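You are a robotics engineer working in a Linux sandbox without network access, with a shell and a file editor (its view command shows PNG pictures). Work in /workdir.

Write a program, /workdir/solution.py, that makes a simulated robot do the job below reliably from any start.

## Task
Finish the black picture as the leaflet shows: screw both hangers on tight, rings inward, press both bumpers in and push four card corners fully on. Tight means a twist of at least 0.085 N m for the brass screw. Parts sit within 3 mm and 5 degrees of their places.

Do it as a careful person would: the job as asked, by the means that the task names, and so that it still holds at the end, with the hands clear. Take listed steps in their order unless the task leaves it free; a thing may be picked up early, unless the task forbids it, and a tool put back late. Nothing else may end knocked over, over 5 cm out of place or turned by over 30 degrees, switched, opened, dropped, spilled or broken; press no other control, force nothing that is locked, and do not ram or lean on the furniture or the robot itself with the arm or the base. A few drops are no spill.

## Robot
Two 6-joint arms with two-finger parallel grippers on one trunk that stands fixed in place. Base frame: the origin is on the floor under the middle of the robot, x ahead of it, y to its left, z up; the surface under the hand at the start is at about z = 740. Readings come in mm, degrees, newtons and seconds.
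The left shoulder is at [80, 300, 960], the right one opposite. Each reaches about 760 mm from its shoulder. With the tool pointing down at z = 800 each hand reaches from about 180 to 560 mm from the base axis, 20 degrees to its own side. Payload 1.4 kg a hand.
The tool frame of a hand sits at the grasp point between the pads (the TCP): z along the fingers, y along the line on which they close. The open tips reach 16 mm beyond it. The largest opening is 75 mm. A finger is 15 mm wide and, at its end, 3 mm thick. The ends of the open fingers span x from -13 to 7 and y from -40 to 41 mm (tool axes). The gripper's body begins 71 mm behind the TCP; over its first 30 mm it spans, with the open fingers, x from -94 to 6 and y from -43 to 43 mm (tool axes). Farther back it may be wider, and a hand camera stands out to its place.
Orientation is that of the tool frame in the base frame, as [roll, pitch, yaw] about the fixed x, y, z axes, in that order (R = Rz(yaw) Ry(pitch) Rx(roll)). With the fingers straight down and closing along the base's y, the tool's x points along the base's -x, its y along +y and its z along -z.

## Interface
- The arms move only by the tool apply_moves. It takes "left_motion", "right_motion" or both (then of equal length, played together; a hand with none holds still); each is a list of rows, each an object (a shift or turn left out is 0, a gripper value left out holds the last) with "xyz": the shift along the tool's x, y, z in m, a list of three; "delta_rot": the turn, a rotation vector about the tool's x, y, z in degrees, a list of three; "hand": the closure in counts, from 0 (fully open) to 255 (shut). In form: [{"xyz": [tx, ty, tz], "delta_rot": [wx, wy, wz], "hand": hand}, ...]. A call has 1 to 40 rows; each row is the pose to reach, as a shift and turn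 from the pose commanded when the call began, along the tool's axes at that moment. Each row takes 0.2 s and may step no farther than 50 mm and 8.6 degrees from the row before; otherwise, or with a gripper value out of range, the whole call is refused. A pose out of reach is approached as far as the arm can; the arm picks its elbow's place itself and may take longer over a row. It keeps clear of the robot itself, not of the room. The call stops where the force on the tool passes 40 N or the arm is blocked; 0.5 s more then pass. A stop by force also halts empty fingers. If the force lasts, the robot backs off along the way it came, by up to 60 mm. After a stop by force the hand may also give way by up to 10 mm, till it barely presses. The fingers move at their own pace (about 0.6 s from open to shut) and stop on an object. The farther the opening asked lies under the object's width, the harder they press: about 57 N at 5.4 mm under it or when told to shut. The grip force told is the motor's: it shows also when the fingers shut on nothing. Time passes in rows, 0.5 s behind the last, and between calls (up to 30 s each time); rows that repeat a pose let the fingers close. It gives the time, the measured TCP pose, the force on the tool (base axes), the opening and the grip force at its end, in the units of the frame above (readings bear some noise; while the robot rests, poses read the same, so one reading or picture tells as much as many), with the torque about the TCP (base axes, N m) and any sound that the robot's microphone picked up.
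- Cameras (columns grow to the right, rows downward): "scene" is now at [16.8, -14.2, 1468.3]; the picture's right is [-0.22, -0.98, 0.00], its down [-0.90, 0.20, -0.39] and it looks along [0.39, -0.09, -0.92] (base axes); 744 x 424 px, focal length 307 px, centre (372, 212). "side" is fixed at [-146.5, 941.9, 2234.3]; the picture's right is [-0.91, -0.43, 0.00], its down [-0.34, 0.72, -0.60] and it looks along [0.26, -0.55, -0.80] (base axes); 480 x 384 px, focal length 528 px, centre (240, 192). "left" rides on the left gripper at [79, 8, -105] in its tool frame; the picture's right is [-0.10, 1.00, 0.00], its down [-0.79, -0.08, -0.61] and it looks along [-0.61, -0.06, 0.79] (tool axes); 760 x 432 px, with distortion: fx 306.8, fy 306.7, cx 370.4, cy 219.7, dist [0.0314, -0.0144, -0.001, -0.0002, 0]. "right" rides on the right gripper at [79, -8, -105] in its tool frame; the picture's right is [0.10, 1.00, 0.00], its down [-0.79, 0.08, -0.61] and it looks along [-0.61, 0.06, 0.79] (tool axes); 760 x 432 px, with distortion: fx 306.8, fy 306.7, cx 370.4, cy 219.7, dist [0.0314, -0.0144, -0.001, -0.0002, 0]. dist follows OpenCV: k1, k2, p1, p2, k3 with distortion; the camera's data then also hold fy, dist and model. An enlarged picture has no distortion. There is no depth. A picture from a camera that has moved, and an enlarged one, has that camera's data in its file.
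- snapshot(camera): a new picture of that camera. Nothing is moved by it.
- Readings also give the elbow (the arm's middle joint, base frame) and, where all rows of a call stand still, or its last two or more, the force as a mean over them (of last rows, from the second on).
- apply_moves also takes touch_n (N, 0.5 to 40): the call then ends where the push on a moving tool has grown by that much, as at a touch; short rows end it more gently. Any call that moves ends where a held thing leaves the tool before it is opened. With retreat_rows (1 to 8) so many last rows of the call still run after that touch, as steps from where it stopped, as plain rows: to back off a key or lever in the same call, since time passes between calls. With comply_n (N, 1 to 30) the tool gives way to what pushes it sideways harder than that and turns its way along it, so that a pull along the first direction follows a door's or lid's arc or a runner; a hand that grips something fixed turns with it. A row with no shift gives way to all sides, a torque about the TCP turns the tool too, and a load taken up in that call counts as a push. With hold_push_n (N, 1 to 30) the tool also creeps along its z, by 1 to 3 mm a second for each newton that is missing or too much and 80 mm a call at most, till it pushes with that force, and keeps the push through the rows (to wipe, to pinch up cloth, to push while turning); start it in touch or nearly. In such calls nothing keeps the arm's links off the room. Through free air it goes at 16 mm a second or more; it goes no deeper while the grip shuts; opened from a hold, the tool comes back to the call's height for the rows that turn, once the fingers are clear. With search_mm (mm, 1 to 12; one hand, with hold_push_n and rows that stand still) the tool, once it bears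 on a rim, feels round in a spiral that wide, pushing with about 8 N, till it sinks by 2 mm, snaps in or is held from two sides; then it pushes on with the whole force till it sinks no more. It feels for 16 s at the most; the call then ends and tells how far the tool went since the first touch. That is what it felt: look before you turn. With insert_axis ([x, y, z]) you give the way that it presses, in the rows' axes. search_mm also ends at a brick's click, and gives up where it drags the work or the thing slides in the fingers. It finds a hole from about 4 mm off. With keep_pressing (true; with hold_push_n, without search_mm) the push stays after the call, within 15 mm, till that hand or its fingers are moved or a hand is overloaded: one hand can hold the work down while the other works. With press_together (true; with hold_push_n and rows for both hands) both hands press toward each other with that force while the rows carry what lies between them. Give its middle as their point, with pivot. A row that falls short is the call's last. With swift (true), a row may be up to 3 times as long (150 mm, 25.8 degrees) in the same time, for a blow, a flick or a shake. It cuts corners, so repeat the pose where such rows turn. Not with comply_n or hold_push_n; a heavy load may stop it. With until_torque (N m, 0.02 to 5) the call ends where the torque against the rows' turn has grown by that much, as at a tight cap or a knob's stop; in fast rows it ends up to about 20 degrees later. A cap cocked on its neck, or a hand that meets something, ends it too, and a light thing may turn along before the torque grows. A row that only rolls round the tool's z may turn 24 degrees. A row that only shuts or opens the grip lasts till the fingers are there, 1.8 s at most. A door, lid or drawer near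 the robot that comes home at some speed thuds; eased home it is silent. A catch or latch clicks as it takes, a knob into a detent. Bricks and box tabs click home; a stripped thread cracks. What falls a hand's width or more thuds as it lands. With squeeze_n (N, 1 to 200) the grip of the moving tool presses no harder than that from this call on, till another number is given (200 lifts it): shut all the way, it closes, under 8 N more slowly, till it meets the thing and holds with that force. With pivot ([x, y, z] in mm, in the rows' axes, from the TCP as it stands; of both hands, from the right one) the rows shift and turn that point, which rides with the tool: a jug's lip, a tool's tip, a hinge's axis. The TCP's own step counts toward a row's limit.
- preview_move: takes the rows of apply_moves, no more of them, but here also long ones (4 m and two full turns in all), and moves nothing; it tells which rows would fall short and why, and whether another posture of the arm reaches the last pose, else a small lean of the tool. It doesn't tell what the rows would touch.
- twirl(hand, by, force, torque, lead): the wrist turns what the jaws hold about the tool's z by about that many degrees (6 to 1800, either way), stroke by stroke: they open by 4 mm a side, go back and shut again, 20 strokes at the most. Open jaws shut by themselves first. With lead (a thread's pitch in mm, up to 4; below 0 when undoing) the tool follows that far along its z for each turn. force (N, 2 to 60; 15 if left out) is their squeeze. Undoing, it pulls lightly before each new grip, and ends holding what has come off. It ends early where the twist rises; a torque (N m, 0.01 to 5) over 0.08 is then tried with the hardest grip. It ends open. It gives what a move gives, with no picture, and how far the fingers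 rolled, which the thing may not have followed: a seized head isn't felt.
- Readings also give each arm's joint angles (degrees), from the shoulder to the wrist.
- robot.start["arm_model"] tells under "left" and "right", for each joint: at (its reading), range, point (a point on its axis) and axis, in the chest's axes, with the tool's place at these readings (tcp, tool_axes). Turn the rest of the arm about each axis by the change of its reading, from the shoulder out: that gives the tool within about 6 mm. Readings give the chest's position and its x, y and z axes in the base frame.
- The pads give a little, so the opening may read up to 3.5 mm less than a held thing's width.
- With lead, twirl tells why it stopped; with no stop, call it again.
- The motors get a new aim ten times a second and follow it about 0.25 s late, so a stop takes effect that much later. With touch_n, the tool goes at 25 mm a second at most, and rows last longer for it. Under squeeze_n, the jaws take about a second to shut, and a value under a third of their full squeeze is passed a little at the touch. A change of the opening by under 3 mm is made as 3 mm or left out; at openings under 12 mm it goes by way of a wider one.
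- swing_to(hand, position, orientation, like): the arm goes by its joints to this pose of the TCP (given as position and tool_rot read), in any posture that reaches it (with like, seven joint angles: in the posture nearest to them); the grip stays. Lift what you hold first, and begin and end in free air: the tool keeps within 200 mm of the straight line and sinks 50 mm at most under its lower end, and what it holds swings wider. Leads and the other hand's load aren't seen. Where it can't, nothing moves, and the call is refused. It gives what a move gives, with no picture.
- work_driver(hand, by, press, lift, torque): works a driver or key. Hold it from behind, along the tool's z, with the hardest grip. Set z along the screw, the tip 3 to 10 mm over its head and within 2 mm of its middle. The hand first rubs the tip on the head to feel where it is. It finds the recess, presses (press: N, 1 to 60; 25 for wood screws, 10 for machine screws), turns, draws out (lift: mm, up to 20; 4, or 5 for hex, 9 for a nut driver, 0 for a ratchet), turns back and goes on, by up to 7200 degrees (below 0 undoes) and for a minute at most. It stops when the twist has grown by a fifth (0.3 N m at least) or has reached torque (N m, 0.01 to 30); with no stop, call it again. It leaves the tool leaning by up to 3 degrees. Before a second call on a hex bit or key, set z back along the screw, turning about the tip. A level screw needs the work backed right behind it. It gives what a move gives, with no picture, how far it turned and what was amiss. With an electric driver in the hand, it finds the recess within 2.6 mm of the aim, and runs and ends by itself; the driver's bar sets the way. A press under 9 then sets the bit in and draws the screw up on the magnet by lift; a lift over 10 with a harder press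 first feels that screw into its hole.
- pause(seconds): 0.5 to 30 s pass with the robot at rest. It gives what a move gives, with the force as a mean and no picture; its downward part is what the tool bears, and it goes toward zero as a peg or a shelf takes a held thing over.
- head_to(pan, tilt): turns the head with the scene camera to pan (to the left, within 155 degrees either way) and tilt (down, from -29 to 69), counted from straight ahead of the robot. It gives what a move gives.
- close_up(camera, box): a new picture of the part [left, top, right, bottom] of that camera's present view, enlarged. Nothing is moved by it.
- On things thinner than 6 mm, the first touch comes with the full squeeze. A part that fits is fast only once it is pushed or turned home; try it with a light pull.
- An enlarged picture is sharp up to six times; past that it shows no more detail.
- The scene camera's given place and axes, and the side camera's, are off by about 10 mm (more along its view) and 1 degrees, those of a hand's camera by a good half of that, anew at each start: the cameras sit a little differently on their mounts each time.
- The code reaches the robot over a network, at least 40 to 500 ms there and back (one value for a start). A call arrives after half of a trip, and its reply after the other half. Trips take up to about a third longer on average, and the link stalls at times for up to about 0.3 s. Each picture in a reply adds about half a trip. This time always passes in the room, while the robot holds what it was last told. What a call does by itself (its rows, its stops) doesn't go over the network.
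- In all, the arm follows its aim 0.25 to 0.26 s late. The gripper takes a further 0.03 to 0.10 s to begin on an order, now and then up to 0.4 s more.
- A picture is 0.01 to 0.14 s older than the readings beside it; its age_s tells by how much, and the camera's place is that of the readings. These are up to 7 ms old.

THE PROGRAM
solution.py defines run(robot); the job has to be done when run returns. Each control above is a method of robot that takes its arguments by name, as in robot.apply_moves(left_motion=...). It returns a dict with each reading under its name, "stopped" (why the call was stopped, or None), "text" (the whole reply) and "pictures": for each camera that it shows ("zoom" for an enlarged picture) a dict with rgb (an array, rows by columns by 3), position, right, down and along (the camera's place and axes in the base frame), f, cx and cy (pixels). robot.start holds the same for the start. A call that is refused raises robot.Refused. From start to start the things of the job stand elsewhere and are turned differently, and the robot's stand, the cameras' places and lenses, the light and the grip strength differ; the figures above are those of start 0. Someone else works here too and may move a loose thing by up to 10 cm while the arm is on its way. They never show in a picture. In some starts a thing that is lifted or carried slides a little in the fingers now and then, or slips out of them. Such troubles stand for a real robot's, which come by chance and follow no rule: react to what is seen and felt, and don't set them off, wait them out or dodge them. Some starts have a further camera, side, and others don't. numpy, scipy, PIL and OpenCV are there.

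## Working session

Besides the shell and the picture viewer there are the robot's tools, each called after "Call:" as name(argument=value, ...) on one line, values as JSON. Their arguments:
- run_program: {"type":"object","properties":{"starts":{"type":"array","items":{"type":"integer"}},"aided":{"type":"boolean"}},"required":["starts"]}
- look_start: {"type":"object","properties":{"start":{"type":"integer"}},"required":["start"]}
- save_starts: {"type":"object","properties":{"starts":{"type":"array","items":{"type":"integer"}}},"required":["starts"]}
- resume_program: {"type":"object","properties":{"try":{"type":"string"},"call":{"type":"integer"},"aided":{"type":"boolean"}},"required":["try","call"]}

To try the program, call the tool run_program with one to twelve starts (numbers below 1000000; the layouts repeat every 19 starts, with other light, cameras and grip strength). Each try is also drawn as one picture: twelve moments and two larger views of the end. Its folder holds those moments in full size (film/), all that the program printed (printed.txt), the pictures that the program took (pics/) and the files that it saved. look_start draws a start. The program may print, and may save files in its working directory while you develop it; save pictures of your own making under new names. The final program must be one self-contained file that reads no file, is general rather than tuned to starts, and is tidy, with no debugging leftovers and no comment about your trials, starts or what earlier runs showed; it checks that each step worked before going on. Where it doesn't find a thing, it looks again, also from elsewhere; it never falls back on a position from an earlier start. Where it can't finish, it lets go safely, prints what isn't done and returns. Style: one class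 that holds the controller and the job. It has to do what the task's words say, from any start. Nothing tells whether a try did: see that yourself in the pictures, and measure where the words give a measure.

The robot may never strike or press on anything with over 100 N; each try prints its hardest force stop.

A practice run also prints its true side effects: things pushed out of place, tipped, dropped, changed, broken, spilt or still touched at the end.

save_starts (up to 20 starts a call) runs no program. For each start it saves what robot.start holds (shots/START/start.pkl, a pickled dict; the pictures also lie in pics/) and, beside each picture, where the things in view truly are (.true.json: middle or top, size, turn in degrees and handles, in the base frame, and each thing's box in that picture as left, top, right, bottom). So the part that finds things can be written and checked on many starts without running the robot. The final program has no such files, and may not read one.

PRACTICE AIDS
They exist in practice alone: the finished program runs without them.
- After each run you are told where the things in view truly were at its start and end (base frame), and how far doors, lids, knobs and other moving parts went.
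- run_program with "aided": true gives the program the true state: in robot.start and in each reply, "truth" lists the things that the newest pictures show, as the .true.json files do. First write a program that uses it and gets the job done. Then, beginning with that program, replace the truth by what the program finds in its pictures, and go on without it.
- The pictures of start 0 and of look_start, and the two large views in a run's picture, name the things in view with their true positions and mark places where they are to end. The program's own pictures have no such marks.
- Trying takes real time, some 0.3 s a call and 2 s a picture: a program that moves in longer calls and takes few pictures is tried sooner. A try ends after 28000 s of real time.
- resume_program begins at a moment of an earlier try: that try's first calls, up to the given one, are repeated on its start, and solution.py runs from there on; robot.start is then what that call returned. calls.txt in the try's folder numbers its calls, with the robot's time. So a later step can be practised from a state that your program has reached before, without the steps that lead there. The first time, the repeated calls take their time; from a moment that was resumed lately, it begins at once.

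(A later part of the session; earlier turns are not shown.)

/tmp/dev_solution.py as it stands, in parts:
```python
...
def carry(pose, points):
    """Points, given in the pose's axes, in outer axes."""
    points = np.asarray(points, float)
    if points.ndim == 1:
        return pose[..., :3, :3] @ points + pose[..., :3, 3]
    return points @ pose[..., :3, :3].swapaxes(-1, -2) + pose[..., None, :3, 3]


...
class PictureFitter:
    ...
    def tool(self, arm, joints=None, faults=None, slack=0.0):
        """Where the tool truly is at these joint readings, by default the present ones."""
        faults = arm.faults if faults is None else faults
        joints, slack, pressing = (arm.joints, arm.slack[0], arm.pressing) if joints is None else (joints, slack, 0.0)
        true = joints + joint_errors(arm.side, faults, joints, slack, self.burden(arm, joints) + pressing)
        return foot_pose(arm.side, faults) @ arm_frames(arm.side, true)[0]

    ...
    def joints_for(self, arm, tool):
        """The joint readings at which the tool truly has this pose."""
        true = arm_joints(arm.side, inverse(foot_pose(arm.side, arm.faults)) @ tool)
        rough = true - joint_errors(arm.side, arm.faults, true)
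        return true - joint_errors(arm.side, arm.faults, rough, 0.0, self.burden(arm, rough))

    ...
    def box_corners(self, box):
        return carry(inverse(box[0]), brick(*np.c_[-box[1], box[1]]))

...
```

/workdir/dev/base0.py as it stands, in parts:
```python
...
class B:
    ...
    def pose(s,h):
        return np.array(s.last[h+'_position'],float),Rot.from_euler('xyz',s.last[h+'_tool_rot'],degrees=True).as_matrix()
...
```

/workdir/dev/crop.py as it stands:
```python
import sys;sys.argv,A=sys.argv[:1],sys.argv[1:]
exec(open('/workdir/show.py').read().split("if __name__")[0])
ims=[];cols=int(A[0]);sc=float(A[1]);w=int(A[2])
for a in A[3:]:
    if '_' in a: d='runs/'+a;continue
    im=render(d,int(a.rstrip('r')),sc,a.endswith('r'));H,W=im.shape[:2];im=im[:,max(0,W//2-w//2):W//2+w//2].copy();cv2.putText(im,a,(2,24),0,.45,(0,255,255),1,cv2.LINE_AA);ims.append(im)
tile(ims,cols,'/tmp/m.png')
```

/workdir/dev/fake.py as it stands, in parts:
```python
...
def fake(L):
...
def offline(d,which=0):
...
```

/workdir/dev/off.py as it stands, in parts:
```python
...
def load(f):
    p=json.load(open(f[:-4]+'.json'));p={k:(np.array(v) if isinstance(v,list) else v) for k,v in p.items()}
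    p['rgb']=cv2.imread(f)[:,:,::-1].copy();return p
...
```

Call:
run_program(starts=[132,114,116,117], aided=true)

```text
start 132: the program ran to its end; ended at 2771 s after 1140 calls; force stops 0; side effects: none; picture: runs/052_start132/film.png
truly, at the start (base frame, mm): corner protector middle [287.0, 284.0, 754.0], turned 180.0 degrees; corner protector middle [286.0, 184.0, 754.0], turned 180.0 degrees; corner protector middle [402.0, 183.0, 754.0], turned 180.0 degrees; corner protector middle [403.0, 283.0, 754.0], turned 180.0 degrees; strap hanger middle [298.0, -334.0, 762.0], turned 71.0 degrees; strap hanger middle [200.0, -422.0, 751.0], turned 135.0 degrees; brass screw middle [293.0, -262.0, 748.0], turned -116.0 degrees; wall bumper middle [216.0, -364.0, 759.0], turned -85.0 degrees; brass screw middle [371.0, -352.0, 759.0], turned 44.0 degrees; wall bumper middle [204.0, -306.0, 747.0], turned -90.0 degrees; black picture frame middle [350.0, -66.0, 813.0], turned -90.0 degrees; electric cross screwdriver middle [430.0, -410.0, 910.0], turned -90.0 degrees; picture cradle middle [350.0, -66.0, 777.0], turned -90.0 degrees; way bar (green end pushed in: it drives in; red: o middle [425.0, -410.0, 859.0], slid to 5.0 (shut -5.0, open 5.0); corner board middle [344.0, 233.0, 745.0], turned -90.0 degrees; hanger board middle [345.0, -381.0, 748.0], turned -90.0 degrees
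truly, at the end (base frame, mm): corner protector middle [451.0, 11.0, 813.0], turned 180.0 degrees; corner protector middle [451.0, -141.0, 813.0], turned 90.0 degrees; corner protector middle [248.0, 11.0, 813.0], turned -89.0 degrees; corner protector middle [250.0, -141.0, 813.0], turned 0.0 degrees; strap hanger middle [386.0, 11.0, 835.0], turned -87.0 degrees; strap hanger middle [385.0, -141.0, 835.0], turned 89.0 degrees; brass screw middle [385.0, 20.0, 821.0], turned -170.0 degrees; wall bumper middle [240.0, -35.0, 826.0], turned -146.0 degrees; brass screw middle [385.0, -150.0, 821.0], turned -156.0 degrees; wall bumper middle [204.0, -306.0, 747.0], turned -90.0 degrees; black picture frame middle [350.0, -65.0, 813.0], turned -90.0 degrees; picture cradle middle [350.0, -65.0, 777.0], turned -90.0 degrees; electric cross screwdriver middle [430.0, -413.0, 910.0], turned -90.0 degrees; hanger board middle [345.0, -381.0, 748.0], turned -90.0 degrees; way bar (green end pushed in: it drives in; red: o middle [425.0, -412.0, 859.0], slid to 5.0 (shut -5.0, open 5.0); electric cross screwdriver shaft middle [430.0, -411.0, 806.0], turned to -4504.3 degrees (shut 0.0, open 360.0)
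truly, parts that move: way bar (green end pushed in: it drives in; red: o slides from -5 (shut) to 5 (open) mm: 5 at the start, 5 to 5 on the way, 5 at the end; electric cross screwdriver shaft turns from 0 (shut) to 360 (open) degrees: -0 at the start, -4504.6 to -0 on the way, -4504.3 at the end
EXC

start 114: the program ran to its end; ended at 1171 s after 736 calls; force stops 0; side effects: none; picture: runs/052_start114/film.png
truly, at the start (base frame, mm): corner protector middle [275.0, 308.0, 754.0], turned 175.0 degrees; corner protector middle [267.0, 208.0, 754.0], turned 175.0 degrees; corner protector middle [382.0, 199.0, 754.0], turned 175.0 degrees; corner protector middle [391.0, 298.0, 754.0], turned 175.0 degrees; strap hanger middle [227.0, -336.0, 762.0], turned 23.0 degrees; strap hanger middle [274.0, -434.0, 762.0], turned 14.0 degrees; brass screw middle [311.0, -306.0, 759.0], turned 37.0 degrees; wall bumper middle [441.0, -325.0, 759.0], turned -62.0 degrees; brass screw middle [408.0, -333.0, 759.0], turned 83.0 degrees; wall bumper middle [249.0, -518.0, 748.0], turned -101.0 degrees; black picture frame middle [350.0, -66.0, 813.0], turned -90.0 degrees; corner board middle [329.0, 253.0, 745.0], turned -95.0 degrees; picture cradle middle [350.0, -66.0, 777.0], turned -90.0 degrees; electric cross screwdriver middle [430.0, -410.0, 910.0], turned -90.0 degrees; way bar (green end pushed in: it drives in; red: o middle [425.0, -410.0, 859.0], slid to 5.0 (shut -5.0, open 5.0); hanger board middle [345.0, -381.0, 748.0], turned -90.0 degrees
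truly, at the end (base frame, mm): corner protector middle [451.0, -143.0, 813.0], turned 90.0 degrees; corner protector middle [249.0, -141.0, 813.0], turned 0.0 degrees; corner protector middle [250.0, 11.0, 813.0], turned -90.0 degrees; corner protector middle [452.0, 9.0, 813.0], turned 180.0 degrees; strap hanger middle [385.0, -142.0, 835.0], turned 89.0 degrees; strap hanger middle [386.0, 9.0, 835.0], turned -90.0 degrees; wall bumper middle [240.0, -95.0, 826.0], turned 166.0 degrees; brass screw middle [385.0, -151.0, 821.0], turned -143.0 degrees; wall bumper middle [241.0, -35.0, 826.0], turned 180.0 degrees; electric cross screwdriver middle [427.0, -413.0, 910.0], turned -90.0 degrees; way bar (green end pushed in: it drives in; red: o middle [423.0, -412.0, 859.0], slid to 5.0 (shut -5.0, open 5.0); hanger board middle [345.0, -381.0, 748.0], turned -90.0 degrees; electric cross screwdriver shaft middle [429.0, -411.0, 806.0], turned to -4509.5 degrees (shut 0.0, open 360.0); corner board middle [329.0, 253.0, 745.0], turned -95.0 degrees; tool block middle [429.0, -411.0, 786.0], turned -90.0 degrees
truly, parts that move: way bar (green end pushed in: it drives in; red: o slides from -5 (shut) to 5 (open) mm: 5 at the start, 5 to 5 on the way, 5 at the end; electric cross screwdriver shaft turns from 0 (shut) to 360 (open) degrees: -0 at the start, -4509.5 to -0 on the way, -4509.5 at the end

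start 116: the program ran to its end; ended at 1576 s after 936 calls; force stops 0; side effects: none; picture: runs/052_start116/film.png
truly, at the start (base frame, mm): corner protector middle [498.0, 293.0, 754.0], turned -179.0 degrees; corner protector middle [499.0, 193.0, 754.0], turned -179.0 degrees; corner protector middle [615.0, 194.0, 754.0], turned -179.0 degrees; corner protector middle [614.0, 294.0, 754.0], turned -179.0 degrees; strap hanger middle [380.0, -379.0, 751.0], turned 19.0 degrees; strap hanger middle [448.0, -436.0, 762.0], turned -5.0 degrees; brass screw middle [570.0, -290.0, 759.0], turned -49.0 degrees; wall bumper middle [555.0, -379.0, 759.0], turned 170.0 degrees; brass screw middle [436.0, -372.0, 759.0], turned -175.0 degrees; electric cross screwdriver middle [615.0, -417.0, 910.0], turned -91.0 degrees; corner board middle [557.0, 244.0, 745.0], turned -89.0 degrees; way bar (green end pushed in: it drives in; red: o middle [610.0, -417.0, 859.0], slid to 5.0 (shut -5.0, open 5.0); hanger board middle [531.0, -387.0, 748.0], turned -91.0 degrees
truly, at the end (base frame, mm): corner protector middle [410.0, 10.0, 813.0], turned -1.0 degrees; corner protector middle [408.0, -142.0, 813.0], turned -1.0 degrees; corner protector middle [610.0, -144.0, 813.0], turned 89.0 degrees; corner protector middle [611.0, 8.0, 813.0], turned 179.0 degrees; strap hanger middle [544.0, -142.0, 835.0], turned 92.0 degrees; strap hanger middle [546.0, 8.0, 835.0], turned -88.0 degrees; brass screw middle [546.0, 18.0, 821.0], turned -34.0 degrees; wall bumper middle [400.0, -36.0, 826.0], turned 70.0 degrees; brass screw middle [544.0, -152.0, 821.0], turned -168.0 degrees; wall bumper middle [400.0, -96.0, 826.0], turned 157.0 degrees
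truly, parts that move: way bar (green end pushed in: it drives in; red: o slides from -5 (shut) to 5 (open) mm: 5 at the start, 5 to 5 on the way, 5 at the end; electric cross screwdriver shaft turns from 0 (shut) to 360 (open) degrees: -0 at the start, -4529.6 to -0 on the way, -4529.4 at the end

start 117: the program ran to its end; ended at 1480 s after 881 calls; force stops 0; side effects: none; picture: runs/052_start117/film.png
truly, at the start (base frame, mm): corner protector middle [481.0, 405.0, 754.0], turned -178.0 degrees; corner protector middle [485.0, 305.0, 754.0], turned -178.0 degrees; corner protector middle [601.0, 309.0, 754.0], turned -178.0 degrees; corner protector middle [597.0, 409.0, 754.0], turned -178.0 degrees; strap hanger middle [392.0, -227.0, 751.0], turned 1.0 degrees; strap hanger middle [486.0, -323.0, 762.0], turned 127.0 degrees; brass screw middle [455.0, -203.0, 759.0], turned 160.0 degrees; wall bumper middle [406.0, -262.0, 748.0], turned 10.0 degrees; brass screw middle [413.0, -301.0, 748.0], turned 65.0 degrees; wall bumper middle [441.0, -419.0, 748.0], turned -169.0 degrees; corner board middle [541.0, 357.0, 745.0], turned -88.0 degrees; electric cross screwdriver middle [630.0, -310.0, 910.0], turned -90.0 degrees; hanger board middle [545.0, -281.0, 748.0], turned -90.0 degrees
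truly, at the end (base frame, mm): corner protector middle [610.0, 112.0, 813.0], turned -89.0 degrees; corner protector middle [410.0, -42.0, 813.0], turned 91.0 degrees; corner protector middle [409.0, 110.0, 813.0], turned 1.0 degrees; corner protector middle [612.0, -39.0, 813.0], turned -179.0 degrees; strap hanger middle [546.0, -40.0, 835.0], turned 90.0 degrees; strap hanger middle [544.0, 112.0, 835.0], turned -90.0 degrees; brass screw middle [544.0, 121.0, 821.0], turned 118.0 degrees; wall bumper middle [400.0, 64.0, 826.0], turned 48.0 degrees; brass screw middle [546.0, -49.0, 821.0], turned 52.0 degrees; wall bumper middle [401.0, 4.0, 826.0], turned -29.0 degrees
truly, parts that move: way bar (green end pushed in: it drives in; red: o slides from -5 (shut) to 5 (open) mm: 5 at the start, 5 to 5 on the way, 5 at the end; electric cross screwdriver shaft turns from 0 (shut) to 360 (open) degrees: -0 at the start, -4501.5 to -0 on the way, -4501.5 at the end
```

```bash
cd /workdir; ./ov 052 | cut -c1-160 | grep -v "FINAL .* screw" | head -60; n=$(grep -n "STEP fit_bumper right" runs/052_start132/out.txt | head -1 | cut -d: -f1); sed -n "$n,+45p" runs/052_start132/out.txt | sed 's/  */ /g; s/np.float64//g' | cut -c1-170
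```

```text
--- runs/052_start114
265:left bumper: the fingers do not get to the bumper
275:left bumper: the fingers do not get to the bumper
456:The picture is finished.
478:wall 2098.0145931243896 cpu 139.437687834 views 271
   FINAL left bumper [ 0. 0. 0. 0. 0. -0.] 2	 TRUE [1. 2. 0.2] yaw 180.0 tilt 0
   FINAL right bumper [ 0. -0. 0. 0. 0. -0.] 0	 TRUE [0. 2. 0.2] yaw 166.0 tilt 0
   FINAL lower left corner [-0.63 0.34 -0. -0.01 0.09 -0.05] 0	 TRUE [0.75 2.25 0. ] yaw -90.0 tilt 0
--- runs/052_start116
101:right screw: the hanger is not where it was
339:left bumper: the hole in the driver's block is not found
350:left bumper: the hole in the driver's block is not found
494:upper right corner: the corner is not where it was
601:The picture is finished.
623:wall 2645.6833391189575 cpu 119.175021394 views 347
   FINAL left hanger [ 0.03 0.05 -0.04 0.38 0. 1.78] 0	 TRUE [ 2. 1. -0.3] yaw -88.0 tilt 0
   FINAL left bumper [-0. -0. 0. 0. 0. -0.] 2	 TRUE [1. 2. 0.2] yaw 70.0 tilt 0
   FINAL right bumper [-0. -0. 0. 0. 0. -0.] 0	 TRUE [1. 2. 0.2] yaw 157.0 tilt 0
   FINAL lower left corner [-0.94 0.26 0.01 -0.01 0.09 -0.04] 0	 TRUE [1.75 2.25 0. ] yaw -1.0 tilt 180
--- runs/052_start117
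31:cradle: the cradle did not slide
550:The picture is finished.
572:wall 2502.589027404785 cpu 140.043538929 views 334
--- runs/052_start132
88:right screw: no hanger is found
301:right bumper: the bumper is not where it was
311:right bumper: the bumper is not where it was
319:right bumper: no bumper is found
329:right bumper: no bumper is found
338:right bumper: no bumper is found
348:right bumper: no bumper is found
485:right bumper: no bumper is found
493:right bumper: no bumper is found
503:right bumper: no bumper is found
511:right bumper: no bumper is found
518:right bumper: no bumper is found
556:    raise RuntimeError(trouble)
557:RuntimeError: no bumper is found
563:    try: experiment(spy)
566:    try: job.run()
575:    if job.troubles>=MAXT: raise KeyError('too many troubles')
577:KeyError: 'too many troubles'
578:wall 3774.472604036331 cpu 435.815466024 views 511
   FINAL left hanger [-0.25 0.93 -0.01 0.39 0.07 2.2 ] 0	 TRUE [ 1. 1. -0.3] yaw -87.0 tilt 0
   FINAL right bumper None 10	 TRUE [ 0. 60. 0.2] yaw -146.0 tilt 0
   FINAL lower left corner [-1.95 0.71 -0. 0. 0.07 0.6 ] 0	 TRUE [-1.25 0.25 0. ] yaw -89.0 tilt 0
STEP fit_bumper right bumper # 422 905.4
move right bumper right 15 110.0 0.34 relay # 422 905.4
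 first right bumper [ 0.59 -7.81 -0.19 0.03 0.47 -1.02] 0.73 v 188
 see right bumper [-2.1 0.22 -0.86 -0.02 -0.24 5.85] 0.35 1.0 v 189
right bumper: the bumper is not where it was
TROUBLE
== checkpoint call 426 t=919.1
 track [-0.01 0. 0. -0. -0. 0.01] 0.96 0.81 tilt 0.04 v 190
 examine [226.98 -59.29 831.59] [] v 192
 examine [ 197.55 -314.78 757.88] [('bumper', (0.01), (0.67)), ('bumper', (0.0), (0.37)), ('bumper', (0.01), (0.66)), ('bumper', (0.72), (0.35))] v 193
STEP fit_bumper right bumper # 434 937.3
move right bumper right 15 110.0 0.33 relay # 434 937.3
 first right bumper [ 0.86 -0.16 -0.41 0.04 -0.05 0.84] 0.72 v 194
 see right bumper [-2.32 -0.52 -0.4 0.1 -0.39 0.11] 0.37 1.0 v 195
right bumper: the bumper is not where it was
TROUBLE
== checkpoint call 438 t=952.7
 track [ 0. -0. 0. -0. -0. 0.] 0.96 0.81 tilt 0.04 v 196
 examine [226.96 -59.04 831.59] [] v 198
 examine [ 197.56 -314.76 757.6 ] [('bumper', (-0.0), (0.64)), ('bumper', (0.0), (0.67)), ('bumper', (-0.01), (0.66)), ('bumper', (0.72), (0.36))] v 199
 spot bumper [ 196.72 -312.57 766.14] -1.0 0.5 v 210
STEP fit_bumper right bumper # 475 1056.5
right bumper: no bumper is found
TROUBLE
== checkpoint call 475 t=1056.5
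 track [ 0. -0. 0. -0. -0. 0.] 0.96 0.81 tilt 0.04 v 216
 examine [227.05 -59.05 831.59] [] v 218
 examine [ 197.56 -314.76 757.6 ] [('bumper', (0.01), (0.66)), ('bumper', (0.01), (0.66)), ('bumper', (-0.0), (0.66)), ('bumper', (0.73), (0.37))] v 219
 spot bumper [ 205.93 -311.3 757.99] -0.0 0.62 v 230
 spot bumper [ 199.83 -309.45 766.1 ] -1.0 0.58 v 232
 spot bumper [ 198.83 -315.45 766.1 ] -1.0 0.53 v 233
STEP fit_bumper right bumper # 522 1196.8
right bumper: no bumper is found
TROUBLE
== checkpoint call 522 t=1196.8
 track [-0. 0. 0. -0. -0. -0.] 0.96 0.81 tilt 0.04 v 240
 examine [227.03 -59.22 831.59] [] v 242
 examine [ 197.56 -314.76 757.6 ] [('bumper', (0.01), (0.66)), ('bumper', (0.01), (0.67)), ('bumper', (0.0), (0.67))] v 243
 spot bumper [ 205.54 -311.13 757.99] 0.0 0.61 v 254
 spot bumper [ 198.99 -315.77 766.09] -1.0 0.55 v 257
STEP fit_bumper right bumper # 570 1341.1
right bumper: no bumper is found
TROUBLE
== checkpoint call 570 t=1341.1
 track [-0. -0. 0. -0. -0. -0.] 0.96 0.81 tilt 0.04 v 264
 SEAT lower left corner [0.59 0.59 0.06 1. ] False v 265 TRUE [ 32.41 172.1 -59. ] yaw 180.0 tilt 90
```

```bash
cd /workdir && sed -n '88,96p' runs/052_start132/out.txt | cut -c1-150; python3 dev/crop.py 3 1 420 052_start132 188 189 193 194 195 230; python3 - <<'EOF'
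exec(open('dev/fake.py').read())
job,get=offline('052_start132',426)
print(job.boards[0][:3,3],job.picture[:3,3],job.box_corners(job.boxes['parts board'])[[0,7]])
EOF
```

```text
right screw: no hanger is found
TROUBLE
== checkpoint  call 141 t=324.5
   track [-0.  0.  0. -0. -0.  0.] 0.95 0.94 tilt 0.02 v 72
   spot bumper [ 205.86 -317.53  757.99] 0.0 0.63 v 84
   spot hanger [ 202.69 -439.59  763.78] 0.47 0.66 v 84
   spot hanger [ 202.72 -439.53  763.85] 0.47 0.66 v 84
   spot bumper [ 204.74 -307.56  757.96] 0.0 0.67 v 86
STEP mount_hanger right screw # 161 426.6
[ 296.58 -388.21  750.48] [341.51 -73.21 824.  ] [[ 165.86 -498.79  739.42]
 [ 427.28 -277.61  750.55]]
```

View /tmp/m.png

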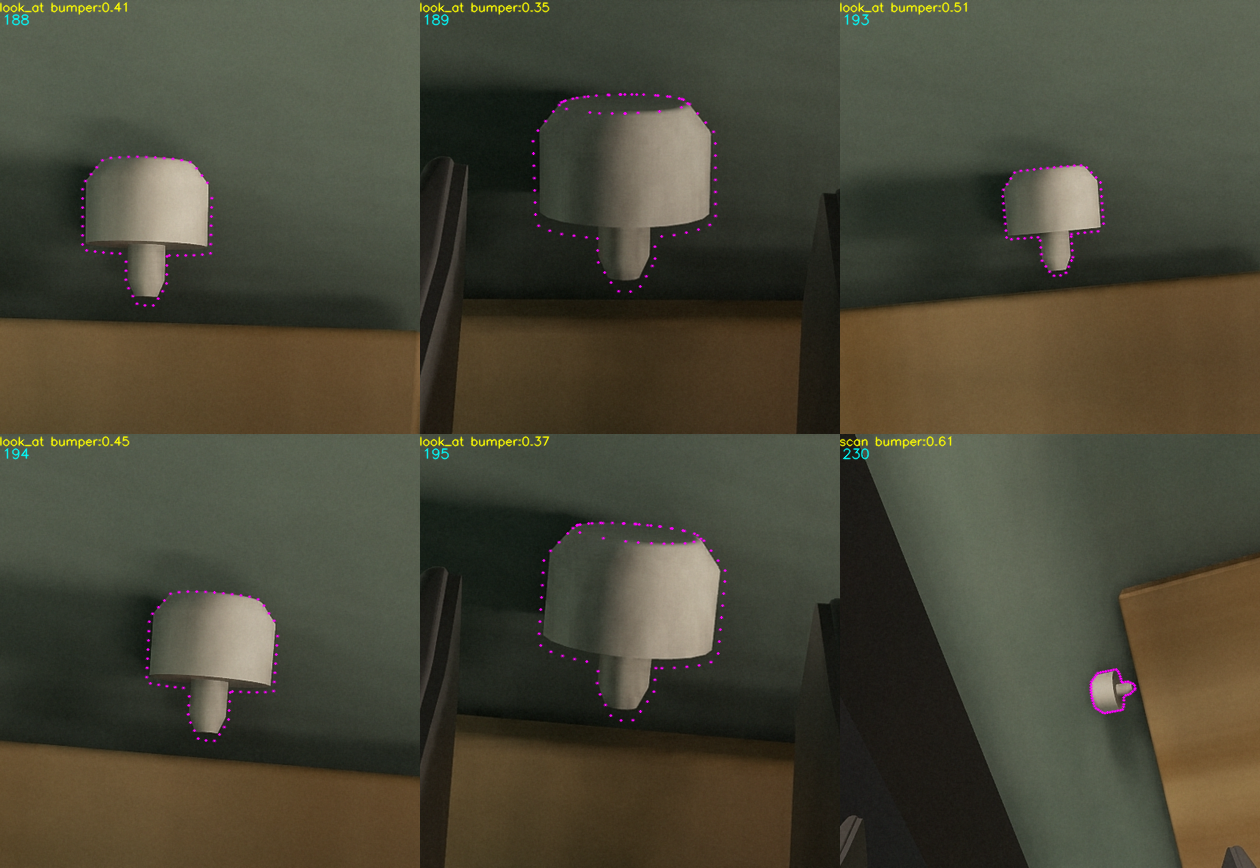

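```bash
cd /workdir && head -4 runs/052_start132/out.txt; sed -n '68,121p' src/f_survey.py; grep -n "^def match_pattern" -A26 src/c_vision.py; grep -n "^def plan_view" -A14 src/c_vision.py; ls dev/ | tr '\n' ' '; ls shots | tr '\n' ' '; python3 dev/crop.py 2 1 744 052_start132 1 2
```

```text
   board 0.8 0.7 750.5 [-38.8   -2.4   -0.52   0.08   0.04  -0.06]
   board 0.92 1.0 749.3 [ 0.54 -0.2  -1.68 -0.27 -0.15 -0.56]
   spot screw [ 284.66 -269.67  739.94] 1.0 0.79 v 5
   spot screw [ 363.23 -359.78  750.42] 1.0 0.69 v 5
    def find_board(self, view, model, evidence, places):
        """The best fit of a board where the plan view speaks for it."""
        length, width, _ = model.points.max(0)
        _, pose = match_pattern(evidence, places, [(-length, length, width, 1)], heading(self.picture) + np.arange(-30, 31, 3))
        for reach, skew in ((40, 6.0), (150, 24.0)):
            fit = self.match(view, model, pose @ turn('z', np.arange(-skew, skew + 1, 2)), reach, 2.5)
            near = self.look(None, carry(fit.pose, 1.08 * model.points))
            hide(near, [self.box_corners(SHELF)])
            fit = max((align(near, model, start, spread(3, 3, 0.5, 0.2, 0.2, 1), (8, 6, 4, 2))
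                       for start in shift(*brick((-7, 0, 7), (-7, 0, 7), (0,)).T) @ fit.pose), key=lambda fit: fit.score)
            print('   board', round(fit.score, 2), round(fit.seen, 2), fit.pose[2, 3].round(1), gap(fit.pose, pose))  # DEV
            if fit.score > 0.6:
                break
        self.set_box(model.name, fit.pose, (-length - 1, -width - 1, TABLE_Z - BOARD_Z), (length + 1, width + 1, 0))
        return fit

    def find_furniture(self, view):
        """Finds the two boards, the driver in its block and the leaflet."""
        plan, places = plan_view(view, BOARD_Z, self.picture[:2, 3] - (330, 620), self.picture[:2, 3] + (330, 620), 4)
        along, across, _ = np.moveaxis(np.abs(carry(inverse(self.picture), places)), -1, 0)
        red, yellow = tints(blur(plan, 0.8))
        beside = (across > 150) & (along < 180)
        table = beside & (red <= np.percentile(red[beside], 25))
        red, yellow = red - np.median(red[table]), yellow - np.median(yellow[table])
        wood = beside * np.clip(red / 0.15, 0, 1) * np.clip(yellow / 0.15, 0, 1) * (red < 0.7)
        grey = beside * np.clip(red / 0.08, 0, 1) * np.clip(-yellow / 0.08, 0, 1)
        fits = [self.find_board(view, PARTS_BOARD, wood, places), self.find_board(view, CORNER_BOARD, grey, places)]
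        self.boards = [fit.pose for fit in fits]
        self.set_box('rack', self.boards[0], (-21, -94, 0), (9, 79, 6))
        self.set_box('fence', self.picture, (-600, -900, -200), (800, -590, 800))
        fit = self.match(view, LEAFLET, self.picture @ shift(240, 0, TABLE_Z - PICTURE_Z)
                         @ turn('z', np.arange(-24.0, 25, 2)), 130, 4.0)
        self.set_box('leaflet', fit.pose @ LEAFLET_LEAN, (-4, -220, 0), (60, 220, 308))
        self.leaflet = fit  # DEV
        return min(fit.score for fit in fits) > 0.45 and self.find_driver(view)

    def find_driver(self, view):
        red, yellow = tints(blur(view.image, 0.8))
        for patch in patches((red > 0.55) & (yellow > 0.7), 3, 100):
            middle = on_level(view, patch.mean(0), BOARD_Z + 175)[0]
            if norm(middle[:2] - self.boards[0][:2, 3]) < 220:
                break
        else:
            return False
        pose = shift(*middle[:2], self.boards[0][2, 3] + 6) @ turn('z', heading(self.boards[0]))
        near = self.look(None, carry(pose, brick((-50, 50), (-70, 70), (0, 225))))
        self.driver = self.match(near, DRIVER, pose @ turn('z', np.arange(-40.0, 41, 5)), 40, 1.2)
        self.driver.name, self.driver.model = 'driver', DRIVER
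        pose = shift(*self.driver.pose[:2, 3], self.boards[0][2, 3]) @ turn('z', heading(self.boards[0]))
        self.block = self.match(near, BLOCK, pose @ turn('z', np.arange(-15.0, 16, 3)), 25, 1.2)
        self.set_box('block', self.block.pose, BLOCK.points.min(0), BLOCK.points.max(0))
        self.set_box('driver', self.driver.pose, *DRIVER.room)
        return self.driver.score > 0.3

279:def match_pattern(plan, places, pattern, yaws):
280-    """The score and pose at which a pattern of shaded rectangles fits a plan view best."""
281-    grain = places[0, 1, 0] - places[0, 0, 0]
282-    half = int((np.abs(pattern).max() + 25) / grain)
283-    y, x = np.mgrid[-half:half + 1, -half:half + 1] * grain
284-    plan = (plan + 0.02 * (np.indices(plan.shape).sum(0) % 2)).astype(np.float32)  # a blank area would fit anything
285-    matches = []
286-    for yaw in yaws:
287-        local = (x + 1j * y) * np.exp(-1j * np.radians(yaw))
288-        template = np.zeros(x.shape, np.float32)
289-        for near, far, width, shade in pattern:
290-            template[(local.real > near) & (local.real < far) & (np.abs(local.imag) < width)] = shade
291-        _, score, _, (column, row) = cv2.minMaxLoc(cv2.matchTemplate(plan, blur(template, 0.8), cv2.TM_CCOEFF_NORMED))
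292-        matches.append((score, shift(*places[row + half, column + half]) @ turn('z', yaw)))
293-    return max(matches, key=lambda match: match[0])
294-
295-
296-ON_LEVEL = spread(2, 2, 0.1, 0.3, 0.3, 5)
297-ARM_SCATTER = spread(0.35, 0.35, 0.3, 0.12, 0.12, 0.15)
298-
299-
256:def plan_view(view, z, low, high, grain):
257-    """The level z as seen from above, with the place of each pixel."""
258-    x, y = np.meshgrid(np.arange(low[0], high[0], grain), np.arange(low[1], high[1], grain))
259-    places = np.dstack([x, y, np.full(x.shape, z)])
260-    pixels = project(view, places)
261-    return sample(view.image, pixels) * in_picture(view, pixels)[..., None], places
262-
263-
264-def tints(image):
265-    """How much redder than green, and how much greener than blue, each pixel is."""
266-    red, green, blue = np.moveaxis(np.log(image + 8), -1, 0)
267-    return red - green, green - blue
268-
269-
270-def patches(mask, opening=0, least=1):
base0.py base1.py cal_004_start0.pkl cal_004_start18.pkl cal_004_start19.pkl cams5.pkl cover.py crop.py e1.py e10.py e11.py e12.py e13.py e14.py e15.py e16.py e17.py e18.py e19.py e2.py e20.py e21.py e22.py e23.py e24.py e25.py e26.py e3.py e4.py e5.py e6.py e7.py e8.py e9.py e_noise.py fake.py full.py hook.py kin0.py lib.py off.py surv.py t1.py t10.py t11.py t12.py t13.py t14.py t15.py t16.py t17.py t18.py t19.py t2.py t20.py t21.py t22.py t23.py t24.py t25.py t26.py t27.py t28.py t29.py t3.py t30.py t31.py t32.py t33.py t34.py t35.py t36.py t37.py t38.py t39.py t4.py t40.py t41.py t42.py t43.py t44.py t45.py t46.py t47.py t5.py t50.py t51.py t52.py t53.py t54.py t55.py t56.py t57.py t58.py t6.py t60.py t61.py t62.py t63.py t64.py t65.py t66.py t67.py t68.py t69.py t7.py t8.py t9.py t_b18.py t_c91.py t_reach.py t_tip.py x.py 0 1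 10 11 12 13 14 15 16 17 18 2 3 4 5 6 7 8 9 
```

View /tmp/m.png

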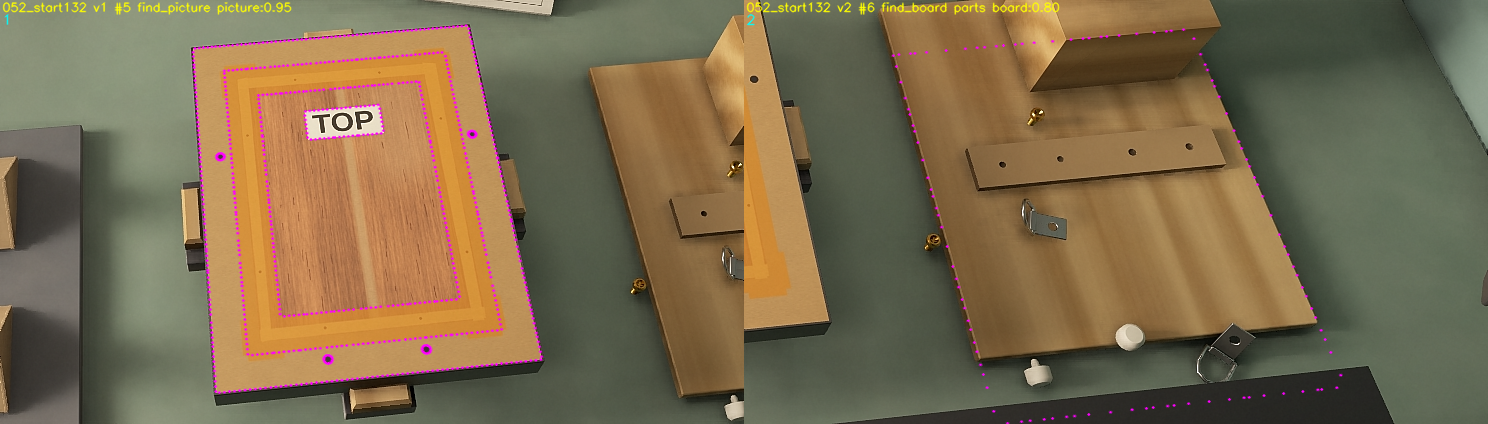

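```bash
cd /workdir && grep -H "^   board" runs/0[345]*/out.txt | sed 's/runs.//; s/out.txt//; s/  */ /g; s/\[ /[/' | awk '{g=$6; sub(/\[/,"",g); if (g*g>25 || $7*$7>25 || $3<0.7) print}' | cut -c1-110; grep -h "^   board" runs/0[345]*/out.txt | wc -l; sed -n '1,32p' src/f_survey.py; sed -n 335,362p runs/052_start116/out.txt | sed 's/  */ /g' | cut -c1-150; sed -n 23,40p runs/052_start117/out.txt | sed 's/  */ /g' | cut -c1-150;  sed -n 258,285p runs/052_start114/out.txt | sed 's/  */ /g' | cut -c1-150
```

```text
033_start17/: board 0.61 0.96 750.2
033_start17/: board 0.65 0.95 750.3
033_start4/: board 0.55 0.94 750.7
034_start12/: board 0.59 0.98 750.8
034_start12/: board 0.6 0.61 750.5
034_start2/: board 0.61 0.95 751.1
034_start4/: board 0.54 0.94 750.8
034_start8/: board 0.54 0.94 750.4
034_start8/: board 0.64 0.97 751.0
035_start0/: board 0.4 0.69 750.0
035_start0/: board 0.63 0.63 751.1
035_start14/: board 0.63 0.95 750.4
035_start17/: board 0.61 0.96 750.2
035_start17/: board 0.65 0.95 750.3
035_start8/: board 0.54 0.94 750.5
035_start8/: board 0.68 0.97 750.7
040_start17/: board 0.6 0.96 750.1
040_start17/: board 0.64 0.95 750.4
040_start6/: board 0.58 0.96 750.4
040_start7/: board 0.57 0.96 750.4
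040_start7/: board 0.61 1.0 750.0
040_start8/: board 0.54 0.94 750.5
040_start8/: board 0.67 0.97 751.1
041_start39/: board 0.56 0.76 750.9
041_start40/: board 0.56 0.94 750.3
041_start40/: board 0.6 0.96 750.5
041_start41/: board 0.59 0.95 750.2
041_start41/: board 0.64 0.97 750.0
041_start8/: board 0.54 0.94 750.5
041_start8/: board 0.68 0.97 751.0
042_start42/: board 0.62 0.94 750.4
042_start42/: board 0.64 0.95 750.0
042_start48/: board 0.44 0.89 750.0
042_start48/: board 0.67 0.93 750.1
042_start58/: board 0.35 0.86 750.3
042_start58/: board 0.6 0.93 749.7
042_start59/: board 0.48 0.95 750.5
043_start64/: board 0.26 0.82 751.2
044_start66/: board 0.8 1.0 750.7 [5.76 -0.74 -0.27 0.09 0.02 -0.91]
044_start69/: board 0.17 1.0 750.9 [13.96 31.53 -0.08 0. 0.01 6.9 ]
044_start69/: board 0.24 1.0 750.8 [-4.5 135.91 -0.21 -0. 0.01 25.2 ]
044_start70/: board 0.12 1.0 750.9 [4.86 44.92 -0.08 -0.02 -0.01 3.33]
044_start70/: board 0.17 1.0 750.9 [-103.57 53.06 -0.1 -0.02 0.01 22.41]
044_start70/: board 0.12 1.0 751.2 [-15.04 39.12 0.18 -0.01 -0.02 -0.7 ]
044_start70/: board 0.23 1.0 751.0 [202.26 94.25 -0.01 -0.03 -0.01 -5.11]
044_start70/: board 0.13 1.0 750.9 [-32.93 -6.24 -0.1 0. -0.01 3.68]
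044_start70/: board 0.22 1.0 750.9 [-50.78 162.49 -0.13 0. 0.01 22.68]
044_start70/: board 0.12 1.0 750.9 [-27.82 3.46 -0.13 0.01 0.03 6.8 ]
044_start70/: board 0.43 1.0 751.1 [-119.75 11.83 0.08 0.01 0.06 30.86]
045_start85/: board 0.81 1.0 750.7 [5.61 -0.6 -0.26 0.09 -0. -0.92]
051_start98/: board 0.79 1.0 750.6 [6.08 -2.45 -0.37 0.03 0. 0.01]
052_start132/: board 0.8 0.7 750.5 [-38.8 -2.4 -0.52 0.08 0.04 -0.06]
121
    # ------------------------------------------------------------ the table

    def survey(self):
        """Finds the picture and the large things round it with the scene camera."""
        self.set_box('unknown', np.eye(4), (100, -1500, 0), (1500, 1500, TABLE_Z + 245))
        for arm in self.arms:
            self.park(arm)
        del self.boxes['unknown']
        for pan, tilt in ((-6, 60), (-6, 52), (15, 55), (-25, 55)):
            self.take_in(self.robot.head_to(pan=pan, tilt=tilt))
            self.scene_pose = None
            view = self.look()
            self.scene_pose = view.pose
            if self.find_picture(view) and self.find_furniture(view):
                return True
        return False

    def find_picture(self, view):
        """Finds the picture by its tape. It lies level at a known height, which corrects the camera's pose."""
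        plan, places = plan_view(view, PICTURE_Z, (50, -700), (1000, 700), 4)
        score, pose = match_pattern(tints(blur(plan, 0.8))[1], places, PICTURE_PATTERN, range(0, 360, 4))
        if score < 0.7:
            return False
        pose = align(view, PICTURE, pose, spread(10, 10, 20, 2, 2, 4), (5, 3, 2)).pose
        near = self.look(None, carry(pose, 1.15 * PICTURE.points))
        fit = align(near, PICTURE, pose, spread(5, 5, 10, 1, 1, 1), (6, 3, 2))
        fit.pose = align(near, TAPED_PICTURE, fit.pose, spread(5, 5, 10, 1, 1, 1), (3, 2, 2)).pose
        self.place_picture(fit.pose)
        self.scene_pose = view.pose = self.picture @ inverse(fit.pose) @ view.pose
        self.set_box('table', shift(z=TABLE_Z), (0, -1500, -60), (1500, 1500, 0))
        return fit.score > 0.6

 stow err [10.52 -3.61 69.86 -0.42 -2.25 0.14] F [2.9 0.5 0.7] w 41.8 # 441
 stow err [13.6 -3.75 69.71 -0.56 -2.83 0.07] F [1.6 0.3 0.4] w 41.8 # 446
 stow err [13.93 -3.86 69.63 -0.65 -2.61 0.01] F [ 0.7 0. -0.4] w 41.8 # 449
 stow err [17.56 -6.51 69.7 -0.89 -2.97 0.02] F [ 1.8 -0.3 0.9] w 41.8 # 452
left bumper: the hole in the driver's block is not found
TROUBLE
== checkpoint call 453 t=721.1
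 tip [-4.56 -0.28] sight [ 0.61 -0.42 -0.68] 122 0.67 v 190
 stow err [13.2 -3.9 69.74 -0.64 -2.68 -0.12] F [ 0.5 0.2 -0.1] w 41.8 # 466
 stow err [14. -3.88 69.96 -0.59 -2.68 -0.09] F [ 2.1 -0.3 1.5] w 41.8 # 471
 stow err [11.72 -2.64 69.92 -0.53 -2.5 0.05] F [ 0. -0.3 1. ] w 41.8 # 474
 stow err [11.14 -1.85 69.72 -0.19 -2.23 -0.01] F [ 2. -0.3 -0.2] w 41.8 # 479
 stow err [ 0.84 -0.02 68.81 -0.06 -0.84 0.28] F [0.9 0.6 2.5] w 41.8 # 483
 stow err [16.82 -4.84 69.86 -0.86 -2.96 -0. ] F [ 0.9 -0.7 0.7] w 41.8 # 486
 stow err [16.71 -4.74 69.87 -0.65 -2.96 -0.02] F [ 0.6 -0.7 0.9] w 41.8 # 490
left bumper: the hole in the driver's block is not found
TROUBLE
== checkpoint call 491 t=778.4
 tip [ 0.1 -0.27] sight [ 0.61 -0.42 -0.68] 84 0.73 v 192
 stow err [15.05 -2.04 70.06 -0.56 -2.94 0.23] F [ 1.1 -0.8 0.9] w 41.8 # 499
 stow err [16.83 -2.77 69.79 -0.56 -3.03 0.28] F [ 1. -0.9 0.1] w 41.8 # 501
 stow err [13.06 -2.85 70.15 -0.61 -2.65 0.15] F [ 2.5 -0.5 0.7] w 41.8 # 506
 stow err [-3.59 -0.39 56.5 -0.14 0.29 -0.3 ] F [ 0.1 0.5 -1.4] w 41.8 # 512
 stow err [-2.06 -1.49 12.19 -0.21 -0.01 -0.33] F [-0.5 0.7 1.9] w 41.8 # 513
 track [ 0.03 -0.01 -0. 0. 0. -0. ] 0.89 0.87 tilt 0.37 v 193
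STEP fit_bumper left bumper # 518 822.0
move left bumper right 15 30.0 0.62 # 518 822.0
 first left bumper [ 0.59 -1.55 0.66 -0.24 -0. 0.56] 0.78 v 194
== checkpoint call 41 t=102.1
STEP draw_picture cradle # 41 102.1
draw left -40.0 0.78 0.01 # 41 102.1
 truth black picture frame [550.0, 34.0, 813.0] -90.0 0 
 truth picture cradle [550.0, 34.0, 777.0] -90.0 0 
 picture [ 0.18 0.02 0.11 0.04 -0.03 0.07] 0.71 0.7 v 25
 >> #60 stopped in row 1 (left hand): the held thing left the tool; the commanded pose is now the measured one
 track [17.86 0.27 -0. 0. -0. 0.94] 0.0 1.0 tilt 0.63 v 26
cradle: the cradle did not slide
TROUBLE
== checkpoint call 65 t=141.7
 track [ 1.35 0.06 -0. -0. -0. 0.94] 0.34 1.0 tilt 0.24 v 27
 track [44.22 0.45 0. -0. -0. 0.94] 0.9 1.0 tilt 0.14 v 28
STEP draw_picture cradle # 67 141.7
draw left -40.0 0.77 0.03 # 67 141.7
 picture [ 0.91 0.26 0.35 -0.02 -0.06 0.03] 0.71 0.69 v 29
 track [ 3.23 1.27 -0. -0. 0. -0.33] 0.88 1.0 tilt 0.37 v 30
STEP mount_hanger left screw # 90 177.1
 stow err [-0.49 -1.36 -0.44 -0.02 -0.26 0.02] F [-0.6 -0.4 -2.5] w 41.6 # 340
 track [ 0.02 -0.01 0. -0. -0. 0. ] 0.92 0.88 tilt 0.5 v 146
STEP fit_bumper left bumper # 346 510.3
move left bumper right 15 210.0 0.52 relay # 346 510.3
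 first left bumper [-3.2 -0.48 1.01 1.12 -1.49 -1.4 ] 0.94 v 147
 see left bumper [ 0.16 0.54 3.47 -0.05 0.05 0.11] 0.86 1.0 v 148
 see left bumper [0.35 0.2 2.09 0.01 0.05 0.07] 0.87 1.0 v 149
left bumper: the fingers do not get to the bumper
TROUBLE
== checkpoint call 359 t=542.0
 track [ 0. 0. 0. -0. -0. -0.] 0.92 0.88 tilt 0.5 v 150
 review left bumper [ 1.42 2.25 -0. -0. 0.01 5.88] 0.85 1.0 v 151
STEP fit_bumper left bumper # 362 547.4
move left bumper right 15 -140.0 0.32 relay # 362 547.4
 first left bumper [-1.38 -1.37 0.81 -1.24 0.39 1.73] 0.87 v 152
 see left bumper [-0.05 -0.5 0.61 -0.23 0.16 -0.35] 0.78 1.0 v 153
 see left bumper [ 0.13 0.02 0.25 -0.15 -0.01 1.22] 0.71 1.0 v 154
left bumper: the fingers do not get to the bumper
TROUBLE
== checkpoint call 370 t=573.4
 track [-0. -0. 0. -0. -0. 0.] 0.92 0.88 tilt 0.5 v 155
 review left bumper [ 1.07 2.65 -0. 0.01 0.01 -23.94] 0.87 1.0 v 156
STEP fit_bumper left bumper # 373 579.5
move left bumper right 15 -155.0 0.28 relay # 373 579.5
 first left bumper [ 0.57 -4.33 -0.28 0.03 0.82 -1.37] 0.93 v 157
 see left bumper [-0.9 0.35 -0.56 0.26 -0.36 2.16] 0.8 1.0 v 158
 see left bumper [-0.56 -0.07 1.46 -0.08 0.03 -4.47] 0.84 1.0 v 159
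 pinch 1.99 6 w 13.4 [-0.09 0.01 1.66 0.26 -0.67 -0.27]
```

```bash
cd /workdir && cat > /tmp/t.py <<'EOF'
exec(open('dev/fake.py').read())
job,get=offline('052_start114',359);arm=job.arms[0]
M=pickle.load(open('runs/052_start114/moves.pkl','rb'))
print(pickle.load(open('runs/052_start114/state_370.pkl','rb'))['snags'][0][:3],job.parts[4].pose[:3,3])
for m in M:
    if 351<=m['call']<=359 or 366<=m['call']<=370: print(m['call'],m['by'][:6],m['j1'].round(1),(m['aims'][-1]-m['j1']).round(1),carry(job.tool(arm,m['j1']),(0,0,11)).round(1))
S=pickle.load(open('runs/052_start114/state_370.pkl','rb'))['snags']
for s in S: print(carry(s,(0,0,11)),job.joints_for(arm,s))
EOF
python3 /tmp/t.py; python3 dev/crop.py 3 1 380 052_start114 148 149 154
```

```text
[[   0.84    0.18    0.51  245.14]
 [   0.15   -0.98    0.1  -521.81]
 [   0.52   -0.01   -0.85  761.02]] [ 251.07 -520.68  759.27]
351 glide [-76.3  32.2 139.3   8.2  29.7 -96.3] [ 0.6  0.5  0.3 -0.7 -0.4 -0.5] [ 249.9 -525.4  752.8]
353 pinch [-76.1  32.1 139.3   8.1  29.6 -96.5] [ 0.3  0.5 -0.  -0.1 -0.1  0. ] [ 250.4 -525.2  752.7]
354 pinch [-76.1  32.2 139.4   7.9  29.7 -96.6] [ 0.6  0.6  0.2  0.2 -0.1  0.2] [ 250.6 -525.1  752.6]
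355 pinch [-76.   32.3 139.4   7.7  29.8 -96.5] [ 0.8  0.5  0.4  0.5 -0.2  0.2] [ 251.2 -524.9  752.3]
356 pinch [-75.8  32.  139.6   7.5  29.7 -96.9] [ 0.8  0.7  0.5  0.8 -0.1  0.5] [ 251.7 -524.2  752.7]
357 pinch [-75.7  32.2 139.6   7.4  29.8 -96.8] [ 0.8  0.6  0.8  1.1 -0.3  0.5] [ 252.3 -523.5  752.4]
358 pinch [-75.7  32.1 139.7   7.3  29.8 -96.8] [ 0.7  0.6  1.   1.4 -0.4  0.7] [ 252.5 -523.1  752.3]
359 pinch [-75.7  32.  140.2   6.6  29.9 -96.7] [ 0.7  0.7  0.8  2.3 -0.5  0.6] [ 252.2 -522.7  752.2]
367 glide [-80.2  34.8 144.6  -2.4  38.6 -98.8] [ 0.2  2.2 -0.4 -2.  -0.2 -0.2] [ 250.1 -521.2  757.7]
369 pinch [-80.2  35.  144.7  -3.   38.6 -99.1] [ 0.4  1.4 -0.8 -0.2 -0.7  0.1] [ 250.3 -521.4  756.9]
370 pinch [-80.1  35.1 144.4  -2.4  38.4 -99.1] [ 0.7  2.3 -0.8 -1.1 -1.   0.1] [ 250.4 -521.5  756.4]
[ 250.74 -520.67  751.62] [-75.77  32.07 139.88   7.93  29.54 -96.67]
[ 250.71 -520.33  750.94] [-80.03  36.67 144.61  -4.46  38.59 -99.03]
```

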